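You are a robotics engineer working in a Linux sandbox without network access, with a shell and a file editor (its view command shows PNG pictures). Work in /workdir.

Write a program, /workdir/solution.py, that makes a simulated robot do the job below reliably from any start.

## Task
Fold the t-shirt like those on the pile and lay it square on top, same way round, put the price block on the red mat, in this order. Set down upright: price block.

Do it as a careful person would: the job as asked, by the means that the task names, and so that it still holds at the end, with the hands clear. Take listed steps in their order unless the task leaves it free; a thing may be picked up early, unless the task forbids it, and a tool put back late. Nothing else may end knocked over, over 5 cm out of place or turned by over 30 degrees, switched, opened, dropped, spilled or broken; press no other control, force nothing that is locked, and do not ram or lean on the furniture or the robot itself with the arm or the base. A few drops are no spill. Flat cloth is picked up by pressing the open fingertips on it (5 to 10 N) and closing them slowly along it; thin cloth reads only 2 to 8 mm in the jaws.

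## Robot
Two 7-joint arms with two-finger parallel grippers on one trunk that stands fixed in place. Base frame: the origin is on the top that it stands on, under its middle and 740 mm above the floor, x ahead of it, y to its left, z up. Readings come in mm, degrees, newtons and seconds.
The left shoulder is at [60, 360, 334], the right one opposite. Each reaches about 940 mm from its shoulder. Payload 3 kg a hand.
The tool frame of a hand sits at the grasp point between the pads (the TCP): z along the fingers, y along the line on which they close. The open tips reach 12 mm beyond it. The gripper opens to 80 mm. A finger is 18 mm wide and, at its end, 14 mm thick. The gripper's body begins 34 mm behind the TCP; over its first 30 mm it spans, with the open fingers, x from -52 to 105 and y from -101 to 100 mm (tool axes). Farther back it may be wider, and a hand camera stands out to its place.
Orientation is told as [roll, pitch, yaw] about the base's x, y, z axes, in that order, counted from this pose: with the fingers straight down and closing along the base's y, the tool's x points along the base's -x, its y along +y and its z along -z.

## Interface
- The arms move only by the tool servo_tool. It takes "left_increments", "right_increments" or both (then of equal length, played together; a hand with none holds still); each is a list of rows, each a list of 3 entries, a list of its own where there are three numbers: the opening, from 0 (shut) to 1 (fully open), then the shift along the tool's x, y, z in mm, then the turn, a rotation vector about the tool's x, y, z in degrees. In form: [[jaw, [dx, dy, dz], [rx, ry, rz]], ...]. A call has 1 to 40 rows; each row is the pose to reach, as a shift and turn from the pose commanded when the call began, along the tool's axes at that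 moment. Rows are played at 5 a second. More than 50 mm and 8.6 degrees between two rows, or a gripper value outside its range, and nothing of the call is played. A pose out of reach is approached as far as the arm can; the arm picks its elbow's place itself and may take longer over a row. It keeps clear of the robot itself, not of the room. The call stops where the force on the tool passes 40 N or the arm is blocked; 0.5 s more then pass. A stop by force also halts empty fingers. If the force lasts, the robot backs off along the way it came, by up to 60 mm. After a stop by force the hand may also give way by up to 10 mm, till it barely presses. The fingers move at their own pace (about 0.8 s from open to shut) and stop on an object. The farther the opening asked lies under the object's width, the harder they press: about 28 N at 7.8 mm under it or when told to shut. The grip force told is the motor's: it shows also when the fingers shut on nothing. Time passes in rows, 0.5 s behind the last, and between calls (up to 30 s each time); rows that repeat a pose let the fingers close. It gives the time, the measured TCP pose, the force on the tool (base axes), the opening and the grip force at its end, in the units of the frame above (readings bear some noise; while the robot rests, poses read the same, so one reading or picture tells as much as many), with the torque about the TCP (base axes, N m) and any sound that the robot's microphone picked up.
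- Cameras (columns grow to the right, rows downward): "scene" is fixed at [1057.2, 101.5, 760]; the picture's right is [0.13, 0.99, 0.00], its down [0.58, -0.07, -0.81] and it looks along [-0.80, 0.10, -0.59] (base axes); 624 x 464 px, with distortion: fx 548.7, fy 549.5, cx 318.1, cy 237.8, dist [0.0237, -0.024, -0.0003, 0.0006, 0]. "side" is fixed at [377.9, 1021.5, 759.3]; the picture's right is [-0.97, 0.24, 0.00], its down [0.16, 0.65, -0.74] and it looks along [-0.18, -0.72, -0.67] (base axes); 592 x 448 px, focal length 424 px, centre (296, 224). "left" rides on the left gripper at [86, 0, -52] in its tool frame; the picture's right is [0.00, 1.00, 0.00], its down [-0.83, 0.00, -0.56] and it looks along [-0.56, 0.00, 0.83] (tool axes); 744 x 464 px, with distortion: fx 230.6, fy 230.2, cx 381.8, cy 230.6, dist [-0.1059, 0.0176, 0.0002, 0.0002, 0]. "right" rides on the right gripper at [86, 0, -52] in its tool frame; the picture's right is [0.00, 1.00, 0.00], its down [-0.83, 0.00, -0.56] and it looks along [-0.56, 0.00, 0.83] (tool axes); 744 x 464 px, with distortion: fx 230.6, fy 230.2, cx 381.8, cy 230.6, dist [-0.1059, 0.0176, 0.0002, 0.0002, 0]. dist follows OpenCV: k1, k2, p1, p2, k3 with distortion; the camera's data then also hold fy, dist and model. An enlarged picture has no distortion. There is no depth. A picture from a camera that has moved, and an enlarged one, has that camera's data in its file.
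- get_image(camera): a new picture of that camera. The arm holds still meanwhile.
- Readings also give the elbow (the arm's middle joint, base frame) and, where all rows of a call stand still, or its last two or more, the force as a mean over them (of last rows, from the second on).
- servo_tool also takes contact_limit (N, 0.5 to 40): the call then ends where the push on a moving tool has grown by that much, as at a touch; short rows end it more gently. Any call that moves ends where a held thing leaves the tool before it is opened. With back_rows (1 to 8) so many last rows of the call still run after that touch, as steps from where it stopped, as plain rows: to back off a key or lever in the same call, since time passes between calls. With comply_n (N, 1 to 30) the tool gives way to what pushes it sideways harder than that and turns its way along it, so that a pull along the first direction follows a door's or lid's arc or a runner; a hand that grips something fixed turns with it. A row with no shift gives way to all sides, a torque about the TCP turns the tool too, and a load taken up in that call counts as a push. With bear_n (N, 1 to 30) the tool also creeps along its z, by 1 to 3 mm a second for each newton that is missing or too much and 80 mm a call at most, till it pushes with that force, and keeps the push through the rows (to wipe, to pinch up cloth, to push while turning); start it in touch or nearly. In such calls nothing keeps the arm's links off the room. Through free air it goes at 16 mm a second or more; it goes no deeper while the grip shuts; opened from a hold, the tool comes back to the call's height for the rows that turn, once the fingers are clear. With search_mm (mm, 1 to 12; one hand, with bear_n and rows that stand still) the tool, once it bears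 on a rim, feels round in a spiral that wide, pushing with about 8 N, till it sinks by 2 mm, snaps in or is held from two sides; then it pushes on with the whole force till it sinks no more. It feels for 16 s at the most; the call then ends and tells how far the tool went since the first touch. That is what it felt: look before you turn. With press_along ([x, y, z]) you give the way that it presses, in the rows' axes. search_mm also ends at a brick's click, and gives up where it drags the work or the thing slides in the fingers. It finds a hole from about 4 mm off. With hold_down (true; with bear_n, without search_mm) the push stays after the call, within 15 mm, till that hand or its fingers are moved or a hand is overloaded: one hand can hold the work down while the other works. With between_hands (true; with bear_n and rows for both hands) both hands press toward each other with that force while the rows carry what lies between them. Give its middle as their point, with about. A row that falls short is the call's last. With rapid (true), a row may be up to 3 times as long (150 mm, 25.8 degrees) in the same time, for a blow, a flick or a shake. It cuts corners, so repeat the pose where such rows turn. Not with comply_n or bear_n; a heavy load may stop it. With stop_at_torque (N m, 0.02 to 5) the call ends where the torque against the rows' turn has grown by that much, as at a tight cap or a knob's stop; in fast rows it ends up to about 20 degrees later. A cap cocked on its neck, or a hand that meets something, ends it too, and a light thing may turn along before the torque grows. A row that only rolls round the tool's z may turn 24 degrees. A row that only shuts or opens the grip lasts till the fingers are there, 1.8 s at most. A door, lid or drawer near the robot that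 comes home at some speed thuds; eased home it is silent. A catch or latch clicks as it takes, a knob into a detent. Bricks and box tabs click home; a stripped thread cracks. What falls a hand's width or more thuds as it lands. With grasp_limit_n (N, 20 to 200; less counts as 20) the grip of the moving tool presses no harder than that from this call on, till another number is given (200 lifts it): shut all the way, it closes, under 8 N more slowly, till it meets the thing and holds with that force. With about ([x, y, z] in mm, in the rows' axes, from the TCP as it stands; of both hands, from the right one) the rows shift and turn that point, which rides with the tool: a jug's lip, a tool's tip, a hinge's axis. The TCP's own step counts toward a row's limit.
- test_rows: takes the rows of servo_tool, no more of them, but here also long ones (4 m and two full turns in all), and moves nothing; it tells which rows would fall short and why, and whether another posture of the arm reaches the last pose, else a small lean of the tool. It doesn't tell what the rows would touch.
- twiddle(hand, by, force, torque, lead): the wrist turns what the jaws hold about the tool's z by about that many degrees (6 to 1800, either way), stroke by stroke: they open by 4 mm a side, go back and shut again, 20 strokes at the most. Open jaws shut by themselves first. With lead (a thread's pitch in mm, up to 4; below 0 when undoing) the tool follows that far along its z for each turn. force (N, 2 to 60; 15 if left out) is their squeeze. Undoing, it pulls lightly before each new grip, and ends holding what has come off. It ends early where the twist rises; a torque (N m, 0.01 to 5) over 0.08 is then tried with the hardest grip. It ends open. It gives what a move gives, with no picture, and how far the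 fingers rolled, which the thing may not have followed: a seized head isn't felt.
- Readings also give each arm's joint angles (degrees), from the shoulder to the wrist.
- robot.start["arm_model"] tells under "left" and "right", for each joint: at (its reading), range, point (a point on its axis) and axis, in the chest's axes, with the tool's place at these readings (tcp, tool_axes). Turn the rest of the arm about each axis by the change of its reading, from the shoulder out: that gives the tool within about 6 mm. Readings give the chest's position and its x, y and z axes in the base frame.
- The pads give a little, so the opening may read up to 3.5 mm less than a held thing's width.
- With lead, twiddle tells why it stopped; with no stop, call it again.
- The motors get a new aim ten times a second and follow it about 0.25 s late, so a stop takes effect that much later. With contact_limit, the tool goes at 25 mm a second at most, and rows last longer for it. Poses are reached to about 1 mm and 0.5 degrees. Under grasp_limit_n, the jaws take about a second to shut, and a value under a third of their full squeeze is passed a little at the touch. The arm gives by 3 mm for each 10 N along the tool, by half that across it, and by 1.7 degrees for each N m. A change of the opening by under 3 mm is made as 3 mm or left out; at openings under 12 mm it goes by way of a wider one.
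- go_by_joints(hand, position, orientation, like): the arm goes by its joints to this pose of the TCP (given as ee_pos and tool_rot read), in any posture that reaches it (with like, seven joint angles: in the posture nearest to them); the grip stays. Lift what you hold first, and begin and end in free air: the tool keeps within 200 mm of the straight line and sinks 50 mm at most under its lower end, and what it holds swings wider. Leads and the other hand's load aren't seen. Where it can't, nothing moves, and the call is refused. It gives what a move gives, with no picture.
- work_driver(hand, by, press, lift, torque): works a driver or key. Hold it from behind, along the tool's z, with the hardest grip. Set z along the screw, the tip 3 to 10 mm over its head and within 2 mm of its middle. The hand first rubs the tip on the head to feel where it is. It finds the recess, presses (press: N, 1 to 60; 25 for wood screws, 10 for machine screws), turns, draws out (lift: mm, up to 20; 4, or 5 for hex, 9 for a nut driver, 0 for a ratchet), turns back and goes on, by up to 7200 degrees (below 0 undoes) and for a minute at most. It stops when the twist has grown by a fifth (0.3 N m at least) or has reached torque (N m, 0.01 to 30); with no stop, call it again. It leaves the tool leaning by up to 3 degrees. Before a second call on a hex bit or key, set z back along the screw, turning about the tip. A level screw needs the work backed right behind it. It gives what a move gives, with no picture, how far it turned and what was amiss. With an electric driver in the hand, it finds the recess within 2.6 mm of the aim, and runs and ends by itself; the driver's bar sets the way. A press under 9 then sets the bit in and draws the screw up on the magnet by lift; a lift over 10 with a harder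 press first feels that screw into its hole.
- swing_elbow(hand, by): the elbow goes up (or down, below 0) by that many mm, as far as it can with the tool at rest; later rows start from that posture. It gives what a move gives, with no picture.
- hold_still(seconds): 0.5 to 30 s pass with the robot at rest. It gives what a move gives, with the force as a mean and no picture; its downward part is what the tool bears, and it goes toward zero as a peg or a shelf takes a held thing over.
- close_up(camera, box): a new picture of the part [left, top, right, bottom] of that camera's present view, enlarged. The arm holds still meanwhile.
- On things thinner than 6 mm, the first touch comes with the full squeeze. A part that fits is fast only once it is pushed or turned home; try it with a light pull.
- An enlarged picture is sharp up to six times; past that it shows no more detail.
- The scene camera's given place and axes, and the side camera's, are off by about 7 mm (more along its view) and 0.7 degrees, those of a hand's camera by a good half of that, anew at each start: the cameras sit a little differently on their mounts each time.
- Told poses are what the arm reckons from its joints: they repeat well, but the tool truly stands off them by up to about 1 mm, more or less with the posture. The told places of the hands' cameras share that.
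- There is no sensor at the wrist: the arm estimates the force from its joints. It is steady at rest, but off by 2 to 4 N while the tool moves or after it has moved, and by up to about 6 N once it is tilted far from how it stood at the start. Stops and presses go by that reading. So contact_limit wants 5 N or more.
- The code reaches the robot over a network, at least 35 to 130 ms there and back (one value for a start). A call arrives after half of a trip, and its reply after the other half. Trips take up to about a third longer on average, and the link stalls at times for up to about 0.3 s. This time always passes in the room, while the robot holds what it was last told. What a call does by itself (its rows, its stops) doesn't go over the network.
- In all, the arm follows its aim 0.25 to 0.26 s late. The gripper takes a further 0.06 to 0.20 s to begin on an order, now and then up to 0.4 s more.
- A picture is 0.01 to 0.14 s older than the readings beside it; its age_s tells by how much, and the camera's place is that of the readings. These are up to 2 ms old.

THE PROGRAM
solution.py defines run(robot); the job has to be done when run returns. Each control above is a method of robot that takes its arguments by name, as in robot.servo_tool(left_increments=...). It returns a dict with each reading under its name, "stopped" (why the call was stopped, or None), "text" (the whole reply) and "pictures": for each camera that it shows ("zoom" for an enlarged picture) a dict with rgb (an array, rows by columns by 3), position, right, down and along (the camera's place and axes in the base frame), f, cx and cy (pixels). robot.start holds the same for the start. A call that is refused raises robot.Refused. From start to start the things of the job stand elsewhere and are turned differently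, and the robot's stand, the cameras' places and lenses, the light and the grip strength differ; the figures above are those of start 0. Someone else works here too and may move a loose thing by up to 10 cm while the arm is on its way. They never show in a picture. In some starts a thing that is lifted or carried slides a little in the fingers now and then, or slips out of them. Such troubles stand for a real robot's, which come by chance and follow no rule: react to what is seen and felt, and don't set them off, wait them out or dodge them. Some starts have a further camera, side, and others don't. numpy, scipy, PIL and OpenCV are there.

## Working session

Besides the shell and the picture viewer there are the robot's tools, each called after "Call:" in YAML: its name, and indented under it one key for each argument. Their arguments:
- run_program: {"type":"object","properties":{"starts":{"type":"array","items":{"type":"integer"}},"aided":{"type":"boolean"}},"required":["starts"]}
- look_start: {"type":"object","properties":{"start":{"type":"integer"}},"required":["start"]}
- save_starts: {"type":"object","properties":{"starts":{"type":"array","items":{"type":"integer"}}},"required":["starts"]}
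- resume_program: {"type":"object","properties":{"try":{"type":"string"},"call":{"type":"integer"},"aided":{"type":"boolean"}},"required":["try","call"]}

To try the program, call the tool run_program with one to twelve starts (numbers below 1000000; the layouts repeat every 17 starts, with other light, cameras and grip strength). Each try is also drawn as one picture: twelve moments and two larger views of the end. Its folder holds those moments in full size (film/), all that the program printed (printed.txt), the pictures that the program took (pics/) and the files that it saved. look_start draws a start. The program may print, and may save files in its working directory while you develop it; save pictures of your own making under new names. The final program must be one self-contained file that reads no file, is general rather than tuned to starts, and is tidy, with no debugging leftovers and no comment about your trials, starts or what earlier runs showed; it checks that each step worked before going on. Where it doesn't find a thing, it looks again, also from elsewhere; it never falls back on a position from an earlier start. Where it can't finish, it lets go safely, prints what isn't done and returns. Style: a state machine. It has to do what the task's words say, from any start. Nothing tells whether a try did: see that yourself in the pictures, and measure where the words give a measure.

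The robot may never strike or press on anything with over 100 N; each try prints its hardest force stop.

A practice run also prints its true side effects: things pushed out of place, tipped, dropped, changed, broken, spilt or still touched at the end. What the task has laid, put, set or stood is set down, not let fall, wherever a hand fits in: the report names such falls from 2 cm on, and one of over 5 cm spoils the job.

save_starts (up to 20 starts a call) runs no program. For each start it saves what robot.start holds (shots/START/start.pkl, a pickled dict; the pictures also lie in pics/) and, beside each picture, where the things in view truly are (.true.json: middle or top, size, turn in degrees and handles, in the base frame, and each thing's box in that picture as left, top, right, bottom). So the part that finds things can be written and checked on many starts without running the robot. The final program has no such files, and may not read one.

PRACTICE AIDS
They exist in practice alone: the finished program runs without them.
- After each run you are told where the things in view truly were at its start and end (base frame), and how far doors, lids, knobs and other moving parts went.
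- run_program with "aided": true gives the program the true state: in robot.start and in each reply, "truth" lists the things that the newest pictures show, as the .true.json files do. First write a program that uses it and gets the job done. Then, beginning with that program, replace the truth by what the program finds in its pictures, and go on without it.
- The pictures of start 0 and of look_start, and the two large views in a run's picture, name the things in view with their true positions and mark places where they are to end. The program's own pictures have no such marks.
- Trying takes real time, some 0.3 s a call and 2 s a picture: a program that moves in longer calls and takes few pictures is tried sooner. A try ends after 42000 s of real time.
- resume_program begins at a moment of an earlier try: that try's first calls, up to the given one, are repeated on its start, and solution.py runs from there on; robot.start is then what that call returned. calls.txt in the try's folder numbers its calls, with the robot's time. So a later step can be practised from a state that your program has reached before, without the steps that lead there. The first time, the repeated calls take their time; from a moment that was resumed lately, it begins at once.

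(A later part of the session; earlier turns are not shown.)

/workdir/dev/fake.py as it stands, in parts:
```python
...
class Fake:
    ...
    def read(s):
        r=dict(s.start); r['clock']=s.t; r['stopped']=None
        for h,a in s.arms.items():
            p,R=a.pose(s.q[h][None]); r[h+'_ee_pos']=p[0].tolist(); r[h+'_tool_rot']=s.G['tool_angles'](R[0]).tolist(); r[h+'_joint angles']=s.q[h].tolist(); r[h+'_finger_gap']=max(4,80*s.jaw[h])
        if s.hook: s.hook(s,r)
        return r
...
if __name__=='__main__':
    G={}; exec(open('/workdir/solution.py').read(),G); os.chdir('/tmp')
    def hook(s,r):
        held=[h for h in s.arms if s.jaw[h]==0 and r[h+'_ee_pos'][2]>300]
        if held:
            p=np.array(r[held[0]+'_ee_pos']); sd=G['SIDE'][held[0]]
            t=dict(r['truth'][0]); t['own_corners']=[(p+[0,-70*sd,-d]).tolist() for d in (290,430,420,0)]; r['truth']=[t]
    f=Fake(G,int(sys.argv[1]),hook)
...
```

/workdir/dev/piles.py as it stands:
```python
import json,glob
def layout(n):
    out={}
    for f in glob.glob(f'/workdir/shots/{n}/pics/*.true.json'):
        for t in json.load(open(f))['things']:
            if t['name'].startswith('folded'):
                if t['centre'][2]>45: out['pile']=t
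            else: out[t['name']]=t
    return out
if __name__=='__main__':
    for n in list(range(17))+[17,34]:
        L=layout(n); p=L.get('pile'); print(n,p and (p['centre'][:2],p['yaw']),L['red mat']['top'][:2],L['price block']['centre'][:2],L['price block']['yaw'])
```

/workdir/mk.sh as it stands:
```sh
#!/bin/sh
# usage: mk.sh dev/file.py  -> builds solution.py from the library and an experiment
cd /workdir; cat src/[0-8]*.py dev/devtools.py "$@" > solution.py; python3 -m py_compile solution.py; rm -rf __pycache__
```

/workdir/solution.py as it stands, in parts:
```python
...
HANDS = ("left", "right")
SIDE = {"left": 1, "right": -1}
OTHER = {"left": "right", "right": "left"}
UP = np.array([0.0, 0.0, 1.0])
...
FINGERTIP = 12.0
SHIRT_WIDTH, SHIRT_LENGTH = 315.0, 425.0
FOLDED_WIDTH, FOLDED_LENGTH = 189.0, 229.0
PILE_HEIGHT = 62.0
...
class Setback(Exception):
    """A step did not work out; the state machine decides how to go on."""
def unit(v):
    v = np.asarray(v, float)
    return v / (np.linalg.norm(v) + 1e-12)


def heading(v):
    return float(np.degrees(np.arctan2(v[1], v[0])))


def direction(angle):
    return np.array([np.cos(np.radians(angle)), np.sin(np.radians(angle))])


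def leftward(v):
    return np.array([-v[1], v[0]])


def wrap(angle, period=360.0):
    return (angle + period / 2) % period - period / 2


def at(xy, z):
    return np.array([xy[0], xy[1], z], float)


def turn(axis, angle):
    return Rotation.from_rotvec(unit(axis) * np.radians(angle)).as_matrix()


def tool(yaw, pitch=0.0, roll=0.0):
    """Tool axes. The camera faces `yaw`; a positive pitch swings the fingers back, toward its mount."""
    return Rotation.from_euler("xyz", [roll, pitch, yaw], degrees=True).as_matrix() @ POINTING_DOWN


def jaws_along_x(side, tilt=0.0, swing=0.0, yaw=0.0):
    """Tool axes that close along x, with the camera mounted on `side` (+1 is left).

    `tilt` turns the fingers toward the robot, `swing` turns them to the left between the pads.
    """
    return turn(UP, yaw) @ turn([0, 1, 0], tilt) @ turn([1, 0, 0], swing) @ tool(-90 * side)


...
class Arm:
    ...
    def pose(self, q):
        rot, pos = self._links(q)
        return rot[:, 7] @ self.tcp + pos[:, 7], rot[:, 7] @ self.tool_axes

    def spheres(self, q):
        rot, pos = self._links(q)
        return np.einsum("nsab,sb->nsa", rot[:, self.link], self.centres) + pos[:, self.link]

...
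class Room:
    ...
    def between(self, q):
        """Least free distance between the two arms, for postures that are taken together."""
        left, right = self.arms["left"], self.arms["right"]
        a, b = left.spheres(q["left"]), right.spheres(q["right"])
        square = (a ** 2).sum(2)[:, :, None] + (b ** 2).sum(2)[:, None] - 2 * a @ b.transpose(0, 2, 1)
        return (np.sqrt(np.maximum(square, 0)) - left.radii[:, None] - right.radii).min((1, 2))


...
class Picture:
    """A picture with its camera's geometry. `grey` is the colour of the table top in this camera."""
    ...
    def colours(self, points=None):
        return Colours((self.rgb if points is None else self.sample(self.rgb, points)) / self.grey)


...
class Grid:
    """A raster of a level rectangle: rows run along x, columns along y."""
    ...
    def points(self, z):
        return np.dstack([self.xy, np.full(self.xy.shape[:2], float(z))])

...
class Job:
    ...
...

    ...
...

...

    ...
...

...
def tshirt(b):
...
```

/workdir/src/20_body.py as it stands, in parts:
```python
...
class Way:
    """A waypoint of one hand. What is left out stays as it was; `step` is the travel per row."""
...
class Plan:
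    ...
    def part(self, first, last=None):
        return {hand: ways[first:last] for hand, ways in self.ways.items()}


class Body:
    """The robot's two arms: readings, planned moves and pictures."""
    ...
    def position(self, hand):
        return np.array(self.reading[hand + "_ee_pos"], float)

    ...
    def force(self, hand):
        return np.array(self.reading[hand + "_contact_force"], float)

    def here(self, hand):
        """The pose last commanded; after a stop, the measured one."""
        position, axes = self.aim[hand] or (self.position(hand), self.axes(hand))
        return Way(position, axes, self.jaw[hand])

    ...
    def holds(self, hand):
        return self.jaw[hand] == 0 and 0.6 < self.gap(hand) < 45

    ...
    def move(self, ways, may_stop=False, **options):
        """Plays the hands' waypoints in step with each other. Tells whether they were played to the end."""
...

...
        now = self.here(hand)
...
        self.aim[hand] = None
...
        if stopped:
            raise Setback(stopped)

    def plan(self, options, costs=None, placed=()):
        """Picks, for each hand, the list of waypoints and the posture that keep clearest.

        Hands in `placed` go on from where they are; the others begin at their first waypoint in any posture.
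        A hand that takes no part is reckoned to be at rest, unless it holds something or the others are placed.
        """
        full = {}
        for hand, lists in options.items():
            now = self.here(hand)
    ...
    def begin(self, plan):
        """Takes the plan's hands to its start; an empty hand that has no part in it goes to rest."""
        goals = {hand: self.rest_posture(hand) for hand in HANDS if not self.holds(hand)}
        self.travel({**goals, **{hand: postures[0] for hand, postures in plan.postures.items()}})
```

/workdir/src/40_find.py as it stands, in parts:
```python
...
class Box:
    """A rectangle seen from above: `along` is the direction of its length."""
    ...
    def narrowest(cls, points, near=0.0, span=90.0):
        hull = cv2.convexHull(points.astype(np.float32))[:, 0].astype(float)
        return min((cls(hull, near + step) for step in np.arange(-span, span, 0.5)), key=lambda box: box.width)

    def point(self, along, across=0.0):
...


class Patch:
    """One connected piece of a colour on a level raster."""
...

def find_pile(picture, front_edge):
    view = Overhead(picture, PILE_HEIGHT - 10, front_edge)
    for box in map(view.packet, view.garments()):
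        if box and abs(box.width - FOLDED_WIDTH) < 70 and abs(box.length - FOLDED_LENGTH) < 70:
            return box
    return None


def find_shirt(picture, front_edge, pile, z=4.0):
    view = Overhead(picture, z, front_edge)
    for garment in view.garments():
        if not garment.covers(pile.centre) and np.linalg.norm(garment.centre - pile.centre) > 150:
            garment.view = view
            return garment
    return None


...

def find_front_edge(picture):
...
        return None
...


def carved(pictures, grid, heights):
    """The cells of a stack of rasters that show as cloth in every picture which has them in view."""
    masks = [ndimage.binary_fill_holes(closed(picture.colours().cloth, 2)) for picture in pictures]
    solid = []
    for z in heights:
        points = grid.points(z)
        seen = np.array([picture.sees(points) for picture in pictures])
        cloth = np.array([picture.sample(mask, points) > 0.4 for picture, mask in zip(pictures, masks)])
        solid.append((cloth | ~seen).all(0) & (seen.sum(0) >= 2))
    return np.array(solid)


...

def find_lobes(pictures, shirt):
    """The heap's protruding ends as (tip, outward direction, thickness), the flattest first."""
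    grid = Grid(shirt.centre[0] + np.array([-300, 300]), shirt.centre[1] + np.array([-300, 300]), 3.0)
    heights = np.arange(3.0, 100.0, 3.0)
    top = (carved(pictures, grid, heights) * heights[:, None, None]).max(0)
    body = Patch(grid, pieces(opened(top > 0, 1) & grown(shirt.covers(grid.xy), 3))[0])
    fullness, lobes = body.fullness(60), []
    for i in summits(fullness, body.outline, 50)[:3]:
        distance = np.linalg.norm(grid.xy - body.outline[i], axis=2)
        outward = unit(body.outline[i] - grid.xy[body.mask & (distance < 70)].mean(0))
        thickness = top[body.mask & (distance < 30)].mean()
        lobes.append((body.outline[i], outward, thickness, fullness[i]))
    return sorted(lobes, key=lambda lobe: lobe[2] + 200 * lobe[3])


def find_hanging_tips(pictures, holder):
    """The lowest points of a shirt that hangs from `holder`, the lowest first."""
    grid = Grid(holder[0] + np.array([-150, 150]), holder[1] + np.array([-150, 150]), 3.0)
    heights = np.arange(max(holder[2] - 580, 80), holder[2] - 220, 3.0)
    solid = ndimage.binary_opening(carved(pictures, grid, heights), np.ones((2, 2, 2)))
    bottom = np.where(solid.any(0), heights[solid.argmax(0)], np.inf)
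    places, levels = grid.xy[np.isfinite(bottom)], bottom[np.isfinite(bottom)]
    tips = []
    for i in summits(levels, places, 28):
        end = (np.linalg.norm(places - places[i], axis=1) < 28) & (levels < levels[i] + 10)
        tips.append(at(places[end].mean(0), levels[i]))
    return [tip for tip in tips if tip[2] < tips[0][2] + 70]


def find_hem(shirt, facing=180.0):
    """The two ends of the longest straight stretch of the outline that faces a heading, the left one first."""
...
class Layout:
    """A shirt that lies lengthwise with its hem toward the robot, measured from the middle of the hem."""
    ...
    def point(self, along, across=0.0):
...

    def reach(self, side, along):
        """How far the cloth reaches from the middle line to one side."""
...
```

View /tmp/s.png

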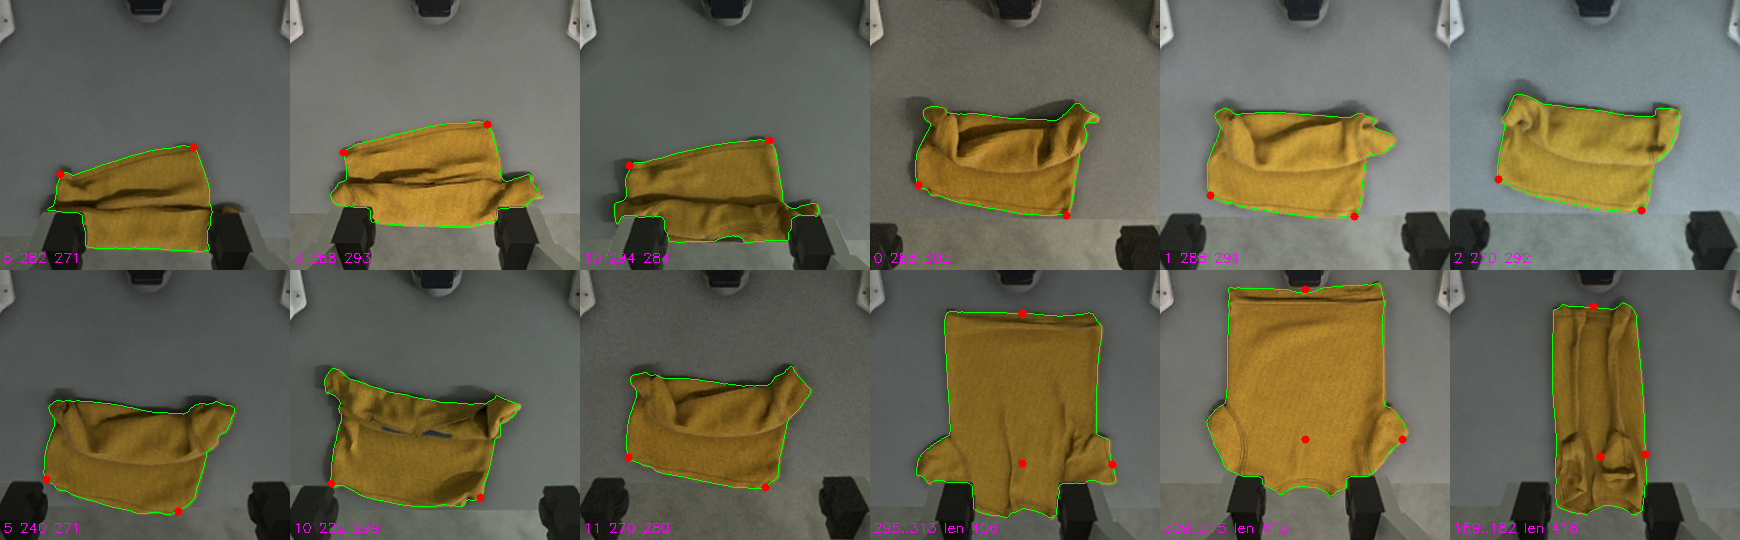

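```bash
cd /workdir; python3 - <<'E'
s=open('src/40_find.py').read()
a=s.index('def find_front_edge'); b=s.index('def carved')
s=s[:a]+'''def find_front_edge(picture):
    """The x at which the table top meets its wooden rim, in a picture taken from beyond it."""
    grid = Grid((300, 700), picture.position[1] + np.array([-200, 200]), 1.0)
    share = picture.colours(grid.points(0)).wood.mean(1)
    if share.max() < 0.4:
        return None
    return float(grid.xy[np.argmax(share > 0.5 * share.max()), 0, 0])


'''+s[b:]
open('src/40_find.py','w').write(s)
E
cat > src/50_job.py <<'E'
# ---------------------------------------------------------------------------- the job

class Job:
    """The state machine. Each state is a method that does one step, checks it and names the next state."""

    PINCH_OPENING, PINCH_FORCE = 0.4, 7.0

    def __init__(self, robot):
        self.body = Body(robot)
        self.grey = {}
        self.edge = None
        self.pile = None
        self.shirt_place = None
        self.holder = None
        self.layout = None

    # ------------------------------------------------------------------------ looking

    def picture(self, camera):
        picture = Picture(self.body.call("get_image", camera=camera)["pictures"][camera], self.grey.get(camera))
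        self.grey[camera] = picture.grey
        return picture

    def look_down(self, xy, height=490.0, hand=None):
        """A picture from a hand's camera that looks straight down on a place."""
        hand = hand or ("left" if xy[1] > -150 else "right")
        yaws = (0, 45, -45, 90, -90)
        options = [[Way(at(xy + 42 * direction(yaw), height - 91), tool(yaw, 34))] for yaw in yaws]
        self.body.begin(self.body.plan({hand: options}, {hand: [0.4 * abs(yaw) for yaw in yaws]}))
        if self.body.jaw[hand] < 1:
            self.body.move({hand: [Way(jaw=1.0, rows=2)]})
        return self.picture(hand)

    def search(self, name, finder, near=None, height=490.0):
        """Looks for a thing where it was last seen, then all along the table."""
        places = [np.array([300.0, y]) for y in (620, 0, -400, 330)]
        for place in ([] if near is None else [near]) + places:
            found = finder(self.look_down(place, height if place is near else 490.0))
            if found is not None and np.linalg.norm(found.centre - place) > 0.3 * height:
                found = finder(self.look_down(self.within_view(found.centre), height))
            if found is not None:
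                return found
        raise Setback("the %s was not found" % name)

    def within_view(self, xy):
        return np.array([max(xy[0], 170.0), xy[1]])

    def see_shirt(self, z=4.0):
        shirt = self.search("shirt", lambda picture: find_shirt(picture, self.edge, self.pile, z), self.shirt_place)
        self.shirt_place = np.array([np.clip(shirt.centre[0], 260, 400), shirt.centre[1]])
        return shirt

    # ------------------------------------------------------------------------ gripping

    def shut(self, hands, **options):
        """Shuts the grippers and checks that each has cloth in it."""
        for _ in range(3):
            ways = {hand: [Way(jaw=self.body.jaw[hand] / 2), Way(jaw=0)] for hand in hands}
            if self.body.move(ways, may_stop=True, **options):
                break
        if not all(map(self.body.holds, hands)):
            self.body.move({hand: [Way(jaw=0.5, rows=2)] for hand in hands}, may_stop=True)
            raise Setback("the fingers shut on nothing")

    def pinch(self, plan):
        """Begins a plan whose second waypoint lies just above flat cloth, and pinches the cloth up there."""
        self.body.begin(plan)
        self.body.move({hand: [Way(ways[1].position + 20 * UP, jaw=self.PINCH_OPENING), Way(ways[1].position, step=20)]
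                        for hand, ways in plan.ways.items()})
        self.body.move({hand: [Way(rows=5)] for hand in plan.ways}, bear_n=self.PINCH_FORCE)
        self.shut(list(plan.ways), bear_n=self.PINCH_FORCE)

    def carry(self, ways):
        """Moves hands that hold cloth, and checks that those that stay shut still hold it."""
        self.body.move(ways)
        if any(self.body.jaw[hand] == 0 and not self.body.holds(hand) for hand in ways):
            raise Setback("the cloth slipped out of the fingers")

    # ------------------------------------------------------------------------ states: getting to know the table

    def survey(self):
        self.look_down(np.array([300.0, -400.0]))
        self.look_down(np.array([300.0, 330.0]))
        self.edge = self.body.room.front_edge = self.measure_front_edge()
        self.pile = self.search("pile", lambda picture: find_pile(picture, self.edge))
        self.shirt_place = np.array([280.0, 0.0])
        return self.lift_sleeve

    def measure_front_edge(self):
        for y in (0.0, 300.0, -300.0):
            seen = find_front_edge(self.look_down(np.array([610.0, y]), 260))
            if seen is not None:
                return self.feel_front_edge(seen, 250.0)
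        raise Setback("the table's front edge was not found")

    def feel_front_edge(self, seen, y):
        """Touches the table's rim with the side of the shut fingers."""
        start = np.array([seen + 9 + 16, y, FINGERTIP - 14])
        self.body.room.front_edge = seen
        self.body.begin(self.body.plan({"left": [[Way(start + [10, 0, 90], tool(0))]]}))
        self.body.move({"left": [Way(jaw=0), Way(start, step=25), Way(rows=2)]})
        touched = not self.body.move({"left": [Way(start - [30, 0, 0], step=1.6)]}, may_stop=True, contact_limit=7)
        felt = self.body.position("left")[0] - 9
        print("edge seen", seen, "felt", felt, touched, self.body.force("left"))
        self.body.move({"left": [Way(start), Way(start + [0, 0, 90], jaw=1.0)]})
        return felt if touched and abs(felt - seen) < 13 else seen

    # ------------------------------------------------------------------------ states: from the heap to a flat shirt

    HANG = np.array([350.0, -140.0, 690.0])

    def lift_sleeve(self):
        """Takes the heap's flattest protruding end, a sleeve, and lets the shirt hang from it."""
        shirt = self.see_shirt(10.0)
        pictures = [self.look_down(np.array([max(shirt.centre[0], 230) + x, shirt.centre[1] + y]), height, hand)
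                    for x, y, height, hand in ((0, 0, 450, "left"), (90, 330, 380, "left"), (90, -330, 380, "right"))]
        tip, outward = self.choose_lobe(find_lobes(pictures, shirt))
        spot, turns = tip - 24 * outward, (0, 180, 25, -25, 155, -155, 45, -45, 135, -135)
        options = [[Way(at(spot, 100), tool(heading(outward) + a), 0.5), Way(at(spot, 14.5), step=8),
                    Way(at(spot, 200)), Way(self.HANG)] for a in turns]
        plan = self.body.plan({"right": options}, {"right": [0.4 * abs(wrap(a, 180)) for a in turns]})
        self.body.begin(plan)
        self.body.move({"right": [Way(at(spot, 30), jaw=0.5), plan.ways["right"][1]]})
        self.shut(["right"])
        self.holder = "right"
        self.carry(plan.part(2))
        return self.take_other_sleeve

    def choose_lobe(self, lobes):
        return lobes[0][:2]

    def see_tips(self, hand, backward=False):
        """Looks at the hanging shirt from three places with the free hand's camera."""
        side, holder = SIDE[hand], self.body.position(self.holder)
        places = [(235, 110, 20), (130, 205, 10), (20, 235, 0)][::-1 if backward else 1]
        ways = [Way(at(holder[:2] + [x, side * y], holder[2] - 420), tool(side * (90 - a), -75), 1.0)
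                for x, y, a in places]
        placed = [hand] if backward else []
        plan = self.body.plan({hand: [ways]}, placed=placed)
        if not placed:
            self.body.begin(plan)
        pictures = []
        for way in ways:
            if np.linalg.norm(way.position - self.body.position(hand)) > 10 or self.body.jaw[hand] < 1:
                self.body.move({hand: [way]})
            pictures.append(self.picture(hand))
        tips = find_hanging_tips(pictures, holder)
        if not tips:
            raise Setback("the hanging shirt was not seen")
        return tips

    def choose_tip(self, tips, axis):
        return min(tips, key=lambda tip: tip[2] + np.linalg.norm(tip[:2] - axis))

    def spin(self, hand, angle):
        """Turns a hanging shirt about the vertical, whichever way round the wrist allows."""
        axes, angles = self.body.here(hand).axes, (angle, angle - 360 * np.sign(angle))
        options = [[Way(axes=turn(UP, a * k / 8) @ axes) for k in range(1, 9)] for a in angles]
        plan = self.body.plan({hand: options}, {hand: [0.05 * abs(a) for a in angles]}, placed=[hand])
        steps = int(abs(angles[plan.option[hand]]) / 20) + 1
        self.body.spin_by(hand, angles[plan.option[hand]], steps)

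    def take_other_sleeve(self):
        """Takes the hanging shirt's other sleeve by its tip."""
        hand = OTHER[self.holder]
        side, axis = SIDE[hand], self.body.position(self.holder)[:2]
        tips = self.see_tips(hand)
        tip = self.choose_tip(tips, axis)
        free_side = self.free_side(tip, tips, axis)
        if abs(wrap(free_side - 75 * side)) > 30:
            angle = wrap(75 * side - free_side)
            self.spin(self.holder, angle)
            expected = at(axis, 0) + turn(UP, angle) @ (tip - at(axis, 0))
            tips = self.see_tips(hand, backward=True)
            tip = self.match_tip(tips, expected)
            free_side = self.free_side(tip, tips, axis)
        goal, options = tip + 14 * UP, []
        bearings = side * np.array([45, 60, 75, 90, 105])
        for bearing in bearings:
            axes = tool(bearing, -80)
            options.append([Way(goal - 110 * axes[:, 2], axes, 0.8), Way(goal, step=25)])
        plan = self.body.plan({hand: options}, {hand: 0.4 * np.abs(wrap(bearings - free_side))}, placed=[hand])
        self.body.move(plan.ways)
        self.shut([hand])
        return self.spread_hem

    def match_tip(self, tips, expected):
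        return min(tips, key=lambda tip: np.linalg.norm(tip - expected))

    @staticmethod
    def free_side(tip, tips, axis):
        """The heading from which a tip can be reached past the others."""
        away = sum((unit((tip - other)[:2]) for other in tips if other is not tip), np.zeros(2))
        return heading(unit(away) + unit(tip[:2] - axis))

    def spread_hem(self):
        """Holds the shirt out by both sleeves and drags it down onto the table, so that the hem lies free."""
        near, far, options, costs = 165.0, min(self.edge - 65, 400), {}, {}
        for hand, side in SIDE.items():
            now = self.body.here(hand).axes
            upright = tool(heading(now[:, 1]) - 90)
            options[hand], costs[hand] = [], []
            for twist, tilt in itertools.product((0, -40, 40, -80, 80), (30, 45, 60)):
                def axes(share):
                    return turn([0, 1, 0], share * tilt) @ turn(UP, twist) @ upright
                y, lift = 180 * side, 0 if hand == self.holder else 30
                options[hand].append([
                    Way([340, y, 440 + lift], axes(0.4)), Way([near, y, 385 + lift], axes(1), step=35),
                    Way([near, y, 320 + lift], step=25), Way([near + 50, y, 235 + lift], step=25),
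                    Way([near + 135, y, 145], axes(0.5), step=25), Way([far, 0.92 * y, 55], axes(0.2), step=25),
                    Way(jaw=0.6, rows=2), Way([far + 20, 0.92 * y, 170])])
                costs[hand].append(0.15 * abs(twist) + 0.1 * tilt)
        plan = self.body.plan(options, costs, placed=HANDS)
        self.carry(plan.part(0, 1))
        self.watch()
        self.carry(plan.part(1))
        self.shirt_place = np.array([300.0, 0.0])
        return self.lay_flat

    def lay_flat(self):
        """Lifts the shirt by its hem corners and draws it over the front edge, toward the robot."""
        corners, straight = find_hem(self.see_shirt())
        if straight < 190 or not 235 < np.linalg.norm(corners[0] - corners[1]) < 345:
            raise Setback("the hem does not lie free")
        across = unit(corners[0] - corners[1])
        inward, yaw = -leftward(across), heading(across) - 90
        edge, options, costs = self.edge, {}, {}
        for (hand, side), corner in zip(SIDE.items(), corners):
            spot, y, end = corner - 22 * side * across + 22 * inward, 134 * side, edge - 338
            options[hand], costs[hand] = [], []
            for first, last in itertools.product((0, 8, 15), (15, 25, 35)):
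                options[hand].append([
                    Way(at(spot, 65), jaws_along_x(side, first, yaw=yaw)), Way(at(spot, 22 + 0.35 * first)),
                    Way([max(spot[0] + 60, edge - 140), (y + spot[1]) / 2, 170]),
                    Way([edge - 80, y, 330], jaws_along_x(side)), Way([edge - 30, y, 470]), Way([edge + 60, y, 450]),
                    Way([edge + 60, y, 250]), Way([edge + 10, y, 80]),
                    Way([edge - 100, y, 45], jaws_along_x(side, last), step=35), Way([end, y, 22 + 0.4 * last], step=30),
                    Way(jaw=0.4, rows=3), Way([end + 10, y, 62], jaws_along_x(side, 40)), Way([end + 140, y, 130])])
                costs[hand].append(first + 0.2 * last)
        plan = self.body.plan(options, costs)
        self.pinch(plan)
        self.carry(plan.part(2, 6))
        self.watch()
        self.carry(plan.part(6))
        self.shirt_place = np.array([edge - 90, 0.0])
        return self.fold_sides

    # ------------------------------------------------------------------------ states: folding

    def fold_sides(self):
        shirt = self.see_shirt()
        self.layout = Layout(shirt)
        print("flat", self.layout.hem, heading(self.layout.along), self.layout.widths.min(), self.layout.widths.max(), self.layout.length)
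        if self.layout.widths.min() < SHIRT_WIDTH - 45 or self.layout.length < SHIRT_LENGTH - 50:
            raise Setback("the shirt does not lie flat")
        for side in (1, -1):
            self.fold_side(side)
        return self.fold_in_half

    def fold_side(self, side):
        """Two hands, one near the hem and one at the sleeve, turn a side over toward the middle."""
        layout, crease = self.layout, FOLDED_WIDTH / 2 - 2
        own = "left" if side > 0 else "right"
        near = max(50.0, 105 - layout.hem[0])
        far = min(312.0, self.edge - 45 - layout.hem[0])
        spots = {OTHER[own]: (near, layout.reach(side, near) - 13),
                 own: (far, min(layout.reach(side, far) - 22, 162))}
        options, costs = {}, {}
        for hand, (along, out) in spots.items():
            radius, options[hand], costs[hand] = out - crease, [], []
            for yaw, pitch in itertools.product((0, 180), (0, -12, 12, -22, 22)):
                spot = layout.point(along, side * out)
                ways = [Way(at(spot, 70), tool(heading(layout.along) + yaw, pitch)), Way(at(spot, 22))]
                for angle in range(30, 181, 30):
                    x, z = direction(angle)
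                    ways.append(Way(at(layout.point(along, side * (crease + radius * x)),
                                       18 + 0.85 * radius * z + (6 if angle > 140 else 0)), step=20))
                end = ways[-1].position - at(15 * side * layout.across, 0)
                ways += [Way(jaw=0.45, rows=3), Way(end + 10 * UP, step=12), Way(end + at(10 * layout.along, 50)),
                         Way(end + at(90 * layout.along, 90))]
                options[hand].append(ways)
                costs[hand].append(0.3 * abs(pitch))
        plan = self.body.plan(options, costs)
        self.pinch(plan)
        self.carry(plan.part(2))

    def fold_in_half(self):
        """Takes the shoulders where they overhang the front edge and folds them back onto the hem."""
        strip = Layout(self.see_shirt(8.0))
        print("strip", strip.hem, heading(strip.along), strip.widths.min(), strip.widths.max(), strip.length)
        edge, yaw = self.edge, heading(strip.along)
        gripped = (edge - strip.hem[0]) / strip.along[0]
        crease = edge + 12
        radius = gripped - 192
        end = crease - (206 - (SHIRT_LENGTH + 5 - gripped))
        options, costs = {}, {}
        for hand, side in SIDE.items():
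            y = strip.point(gripped, 72 * side)[1]
            options[hand], costs[hand] = [], []
            for last, swing in itertools.product((-25, -12, 0, 12), (0, 8, 16)):
                def way(x, z, tilt, **more):
                    axes = jaws_along_x(side, tilt, -side * swing, yaw)
                    return Way(np.array([x, y + (x - edge) * np.tan(np.radians(yaw)), z]) - FINGERTIP * axes[:, 2], axes, **more)
                ways = [way(edge + 45, 30, 62, jaw=1.0), way(edge + 2, 4, 62, step=15), way(edge + 40, 32, 50, step=20)]
                for angle, tilt, share in ((28, 35, 1.0), (55, 30, 0.96), (80, 25, 0.92), (105, 15, 0.88), (130, 10, 0.86)):
                    x, z = share * radius * direction(angle)
                    ways.append(way(crease + x, 10 + z, min(tilt, last + 25) if angle > 100 else tilt, step=30))
                ways += [way(end + 18, 75, last, step=25), way(end, 32, last, step=15), Way(jaw=0.5, rows=3),
                         way(end - 22, 42, last, step=10), way(end - 22, 100, last), way(end + 50, 160, last)]
                options[hand].append(ways)
                costs[hand].append(0.3 * (last + 25) + 0.6 * swing)
        plan = self.body.plan(options, costs)
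        self.body.begin(plan)
        self.body.move(plan.part(0, 2))
        self.watch()
        self.shut(HANDS)
        self.carry(plan.part(2, 6))
        self.watch()
        self.carry(plan.part(6, 10))
        self.watch()
        self.carry(plan.part(10))
        self.shirt_place = np.array([edge - 60, strip.point(gripped)[1]])
        return self.stack

    # ------------------------------------------------------------------------ states: the pile and the price block

    def stack(self):
        """Takes the folded shirt by its fold and lays it on the pile, collar first."""
        self.pile = self.search("pile", lambda picture: find_pile(picture, self.edge), self.within_view(self.pile.centre + [60, 0]))
        shirt = self.see_shirt(12.0)
        packet = Box.narrowest(shirt.outline, 0.0, 20.0)
        fold = packet.point(packet.length / 2)
        print("packet", packet.centre, packet.angle, packet.width, packet.length, "overhang", fold[0] - self.edge, "pile", self.pile.centre, self.pile.angle, self.pile.width, self.pile.length)
        if fold[0] < self.edge + 8:
            raise Setback("the fold does not overhang the front edge")
        held = fold[0] - self.edge - 2
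        grip = np.array([self.edge + 2, fold[1], 8.0])
        front = self.pile.point((FOLDED_LENGTH + packet.length) / 4 - held)
        options = []
        for side, tilt, carried in itertools.product((1, -1), (20, 35), (0, 20)):
            def way(tip, tilt, yaw, **more):
                axes = jaws_along_x(side, tilt, -30, yaw)
                return Way(tip - FINGERTIP * axes[:, 2], axes, **more)

            def over_pile(back, up, tilt, **more):
                return way(at(front - back * self.pile.along, PILE_HEIGHT + up), tilt, self.pile.angle, **more)
            options.append([
                way(grip + [45, 20, 28], 60, packet.angle, jaw=1.0), way(grip, 60, packet.angle, step=15),
                way(grip + [-10, 0, 50], 45, 0, step=20), way(grip + [-50, 0, 150], 20, 0, step=25),
                way(grip + [-70, 30, 290], carried, 0, step=25), way(np.array([390, 400, 335]), carried, self.pile.angle, step=30),
                over_pile(20, 275, tilt, step=30), over_pile(205, 235, tilt, step=25), over_pile(200, 195, tilt, step=15),
                over_pile(160, 168, tilt, step=15), over_pile(95, 120, 35, step=20), over_pile(40, 62, 40, step=20),
                over_pile(0, 24, 45, step=15), Way(jaw=0.5, rows=3), over_pile(-45, 34, 45, step=15), over_pile(-70, 150, 45)])
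        plan = self.body.plan({"left": options})
        self.body.begin(plan)
        self.body.move(plan.part(0, 2))
        self.watch()
        self.shut(["left"])
        self.carry(plan.part(2, 5))
        self.watch()
        self.carry(plan.part(5, 9))
        self.watch()
        self.carry(plan.part(9, 13))
        self.watch()
        self.carry(plan.part(13))
        self.look_down(self.within_view(self.pile.centre + [60, 0]))
        return None

    def watch(self):
        pass


E
python3 - <<'E'
s=open('/workdir/src/20_body.py').read()
s=s.replace('''    def plan(self, options, costs=None''','''    def spin_by(self, hand, angle, rows):
        """Turns a tool that points down about the vertical, in longer rows than other turns may take."""
        now = self.here(hand)
        sense = now.axes[2, 2]
        shares = list(np.arange(1, rows + 1) / rows) + [1.0] * 4
        increments = [[float(now.jaw), [0, 0, 0], [0, 0, float(np.sign(sense) * angle * share)]] for share in shares]
        self.aim[hand] = None
        stopped = self.call("servo_tool", **{hand + "_increments": increments})["stopped"]
        if stopped:
            raise Setback(stopped)

    def plan(self, options, costs=None''')
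open('/workdir/src/20_body.py','w').write(s)
E
cat > dev/devtools.py <<'E'
import time, pickle, builtins, sys
def print(*a,**k):
    with open("dev.txt","a") as f, np.printoptions(precision=0,suppress=True): builtins.print(*[round(float(x),1) if isinstance(x,(float,np.floating)) else x for x in a],file=f)
class Logged:
    def __init__(self, robot):
        self._r = robot; self.start = robot.start; self.Refused = robot.Refused; self.n=0; self.t=robot.start["clock"]
    def __getattr__(self, name):
        def call(**kw):
            t=time.time()
            r = getattr(self._r, name)(**kw)
            self.n+=1
            with open("log.pkl", "ab") as f: pickle.dump((name, kw, {k: v for k, v in r.items() if k != "pictures"}), f)
            if "clock" in r and name not in ("get_image","close_up"):
                hs=[h for h in HANDS if h+"_increments" in kw or kw.get("hand")==h]
                print("  #%d %s t=%.0f (+%.1f, real %.0f)"%(self.n,name[:5],r["clock"],r["clock"]-self.t,time.time()-t), *["%s %s %s F%s gap %s/%s"%(h[0].upper(),np.round(r[h+"_ee_pos"]).astype(int).tolist(),np.round(r[h+"_tool_rot"]).astype(int).tolist(),np.round(r[h+"_contact_force"]).astype(int).tolist(),r[h+"_finger_gap"],r[h+"_grip_force"]) for h in hs], "STOP "+r["stopped"][:110] if r["stopped"] else "")
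            self.t=r.get("clock",self.t)
            return r
        return call
def tshirt(b):
    ts=[t for t in b.reading.get("truth",[]) if t["name"]=="yellow t-shirt"]
    if ts: b.known=ts[0]; print("  truth",*[np.array(ts[0][k]).astype(int).tolist() for k in ("own_corners","neck","top_z")],ts[0]["lies_open"])
    return getattr(b,"known",None)
def explain(b,name,p):
    room=b.room; out=[]; name=sys._getframe(2).f_code.co_name
    for hand,q in p.postures.items():
        arm=room.arms[hand]; centres,radii=arm.spheres(q),arm.radii
        moving,wrist,foot=arm.link>=2,arm.link>=5,arm.link<=1
        c,r=centres[:,moving],radii[moving]; fixed=np.vstack([room.TRUNK,room.things])
        own=np.linalg.norm(centres[:,wrist,None]-centres[:,None,foot],axis=3)
        d=dict(trunk=(np.linalg.norm(c[:,:,None]-fixed[:,:3],axis=3)-r[:,None]-fixed[:,3]),back=(c[:,:,0]-r)-room.back_wall,side=(c[:,:,1]-r)-room.side_walls[0],
          table=3*(np.hypot(np.maximum(c[:,:-1,0]-room.front_edge,0),np.maximum(c[:,:-1,2],0))-r[:-1]),joint=3*np.minimum(q-arm.low,arm.high-q),own=own-radii[wrist,None]-radii[foot],jerk=36-2*np.abs(np.diff(q,axis=0,prepend=q[:1]))+35)
        tcp=arm.pose(q)[0]
        for k,v in d.items():
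            if v.min()<15:
                i=np.unravel_index(v.argmin(),v.shape); out.append("%s.%s%s=%d@%s"%(hand[0],k,i[1]+1 if k in("joint","jerk") else "",v.min(),tcp[i[0]].astype(int).tolist()))
    if len(p.postures)==2:
        v=room.between(p.postures)
        if v.min()<25: out.append("between=%d@%s"%(v.min(),room.arms["left"].pose(p.postures["left"])[0][v.argmin()].astype(int).tolist()))
    if name!="look_down" or p.clearance<15: print("PLAN",name,round(p.clearance),{h[0]:int(o) for h,o in p.option.items()},*out)
E
cat > dev/e13.py <<'E'
class Dev(Job):
    def watch(self):
        for c in ("scene","side"):
            if c in self.body.robot.start["pictures"]: self.body.call("get_image",camera=c)
        tshirt(self.body)
    def look_down(self,*a,**k):
        p=super().look_down(*a,**k); return p
    def choose_lobe(self,lobes):
        t=tshirt(self.body); c=np.array(t["own_corners"][3][:2])
        print("lobes",*[(l[0].astype(int).tolist(),round(heading(l[1])),round(l[2]),round(float(l[3]),2),"d=%d"%np.linalg.norm(l[0]-c)) for l in lobes])
        return min(lobes,key=lambda l:np.linalg.norm(l[0]-c))[:2]
    def true_tip(self,tips,own):
        t=tshirt(self.body); c=np.array(t["own_corners"][2]); best=min(tips,key=lambda p:np.linalg.norm(p-c))
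        print("tips",[p.astype(int).tolist() for p in tips],"own choice", "RIGHT" if own is best else "WRONG","err",best-c); return best
    def choose_tip(self,tips,axis): return self.true_tip(tips,super().choose_tip(tips,axis))
    def match_tip(self,tips,e): print("expected",e); return self.true_tip(tips,super().match_tip(tips,e))
    def see_shirt(self,*a):
        s=super().see_shirt(*a); tshirt(self.body); return s
def run(robot):
    job=Dev(Logged(robot)); state=job.survey; job.watch()
    try:
        while state:
            print("STATE",state.__name__,"call",job.body.robot.n); state=state()
    except Setback as e: print("SETBACK",e); job.watch()
E
./mk.sh dev/e13.py; cat > dev/fakeA.py <<'E'
"""fakeA.py N EDGE: runs the states with made-up sightings, to check the kinematics"""
from fake import *
from piles import layout
G={}; exec(open('/workdir/solution.py').read(),G); G['print']=print; g=type('g',(),G)
n=int(sys.argv[1]); edge=float(sys.argv[2]); L=layout(n or 17); os.chdir('/tmp')
f=Fake(G,n); f.room.front_edge=edge; job=g.Job(f); job.edge=job.body.room.front_edge=edge
def rect(c,a,l,w):
    v=g.direction(a); u=g.leftward(v); return np.array([np.array(c)+i*l/2*v+j*w/2*u for i,j in ((1,1),(1,-1),(-1,-1),(-1,1))])
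def patch(*polys):
    grid=g.Grid((0,600),(-650,400)); m=np.zeros(grid.xy.shape[:2],np.uint8)
    for p in polys: g.cv2.fillPoly(m,[((p-grid.origin)/2)[:,::-1].astype(np.int32)],1)
    return g.Patch(grid,m>0)
pile=g.Box(rect(L['pile']['centre'][:2],L['pile']['yaw']-90,229,189),L['pile']['yaw']-90); job.pile=pile
G['find_pile']=lambda *a:pile
t=L['yellow t-shirt']; c=np.array(t['centre'][:2]); s3=np.array(t['own_corners'][3][:2]); o=g.unit(s3-c)
G['find_lobes']=lambda *a:[(s3+30*o,o,10,0.3)]
G['find_hanging_tips']=lambda p,h:[h+[-30,-30,-430],h+[40,-60,-420]] if not hasattr(job,'spun') else [h+[20,45,-430],h+[-40,20,-420]]
sp=job.spin
def spin(*a): job.spun=1; sp(*a)
job.spin=spin
hem=edge-338-35
shapes={'lift_sleeve':patch(rect(c,0,200,220)),'lay_flat':patch(rect((280,-20),-8,200,295)),'fold_sides':patch(rect((hem+210,0),0,420,312),rect((hem+310,0),0,120,410)),'fold_in_half':patch(rect((hem+210,0),0,420,186)),'stack':patch(rect((edge+22-109,0),0,218,186))}
job.shirt_place=np.array([280.,0]); job.feel_front_edge(edge,250.)
state=job.lift_sleeve
while state:
    G['find_shirt']=lambda *a,k=state.__name__:shapes[k]
    state=state()
print('time',f.t)
E
cd dev; for a in "0 432" "4 428" "8 488" "11 432"; do echo == $a; python3 fakeA.py $a 2>&1 | grep -vE "^(flat|strip|packet|edge)" | cut -c1-200 | tail -22; done
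```

```text
== 0 432
PLAN feel_front_edge 35 {'l': 0}
PLAN lift_sleeve 30 {'r': 0}
PLAN see_tips 0 {'l': 0} l.joint7=0@[479, 64, 270]
     !! clearance {'left': 0, 'between': 206}
     !! clearance {'left': 0, 'between': 203}
PLAN spin 35 {'r': 0}
PLAN see_tips 0 {'l': 0} l.joint7=0@[370, 94, 270]
     !! clearance {'left': 8, 'between': 205}
Traceback (most recent call last):
  File "/workdir/dev/fakeA.py", line 27, in <module>
    state=state()
  File "<string>", line 983, in take_other_sleeve
  File "<string>", line 954, in see_tips
  File "<string>", line 338, in move
Setback: a hand fell short of its pose
== 4 428
PLAN feel_front_edge 35 {'l': 0}
PLAN lift_sleeve -4 {'r': 5} r.trunk=-3@[91, 52, 14] r.joint7=0@[91, 52, 14]
     !! clearance {'right': -5, 'between': 125}
     !! clearance {'right': -4, 'between': 125}
     !! clearance {'right': 6, 'between': 91}
PLAN see_tips 0 {'l': 0} l.joint7=0@[483, 69, 270]
     !! clearance {'left': 0, 'between': 205}
     !! clearance {'left': 0, 'between': 194}
PLAN spin 35 {'r': 1}
PLAN see_tips 0 {'l': 0} l.joint7=0@[373, 99, 270]
     !! clearance {'left': 8, 'between': 204}
Traceback (most recent call last):
  File "/workdir/dev/fakeA.py", line 27, in <module>
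    state=state()
  File "<string>", line 983, in take_other_sleeve
  File "<string>", line 954, in see_tips
  File "<string>", line 338, in move
Setback: a hand fell short of its pose
== 8 488
PLAN feel_front_edge 35 {'l': 0}
PLAN lift_sleeve 35 {'r': 0}
PLAN see_tips 0 {'l': 0} l.joint7=0@[479, 64, 270]
     !! clearance {'left': 0, 'between': 205}
     !! clearance {'left': 0, 'between': 205}
PLAN spin 35 {'r': 0}
PLAN see_tips 0 {'l': 0} l.joint7=0@[370, 94, 270]
     !! clearance {'left': 8, 'between': 204}
Traceback (most recent call last):
  File "/workdir/dev/fakeA.py", line 27, in <module>
    state=state()
  File "<string>", line 983, in take_other_sleeve
  File "<string>", line 954, in see_tips
  File "<string>", line 338, in move
Setback: a hand fell short of its pose
== 11 432
PLAN feel_front_edge 35 {'l': 0}
PLAN lift_sleeve -7 {'r': 0} r.trunk=-6@[97, -2, 14]
     !! clearance {'right': -8, 'between': 193}
     !! clearance {'right': -7, 'between': 199}
     !! clearance {'right': -1, 'between': 163}
PLAN see_tips 0 {'l': 0} l.joint7=0@[479, 64, 270]
     !! clearance {'left': 0, 'between': 205}
     !! clearance {'left': 0, 'between': 195}
PLAN spin 35 {'r': 0}
PLAN see_tips 0 {'l': 0} l.joint7=0@[369, 94, 270]
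     !! clearance {'left': 8, 'between': 212}
Traceback (most recent call last):
  File "/workdir/dev/fakeA.py", line 27, in <module>
    state=state()
  File "<string>", line 983, in take_other_sleeve
  File "<string>", line 954, in see_tips
  File "<string>", line 338, in move
Setback: a hand fell short of its pose
```

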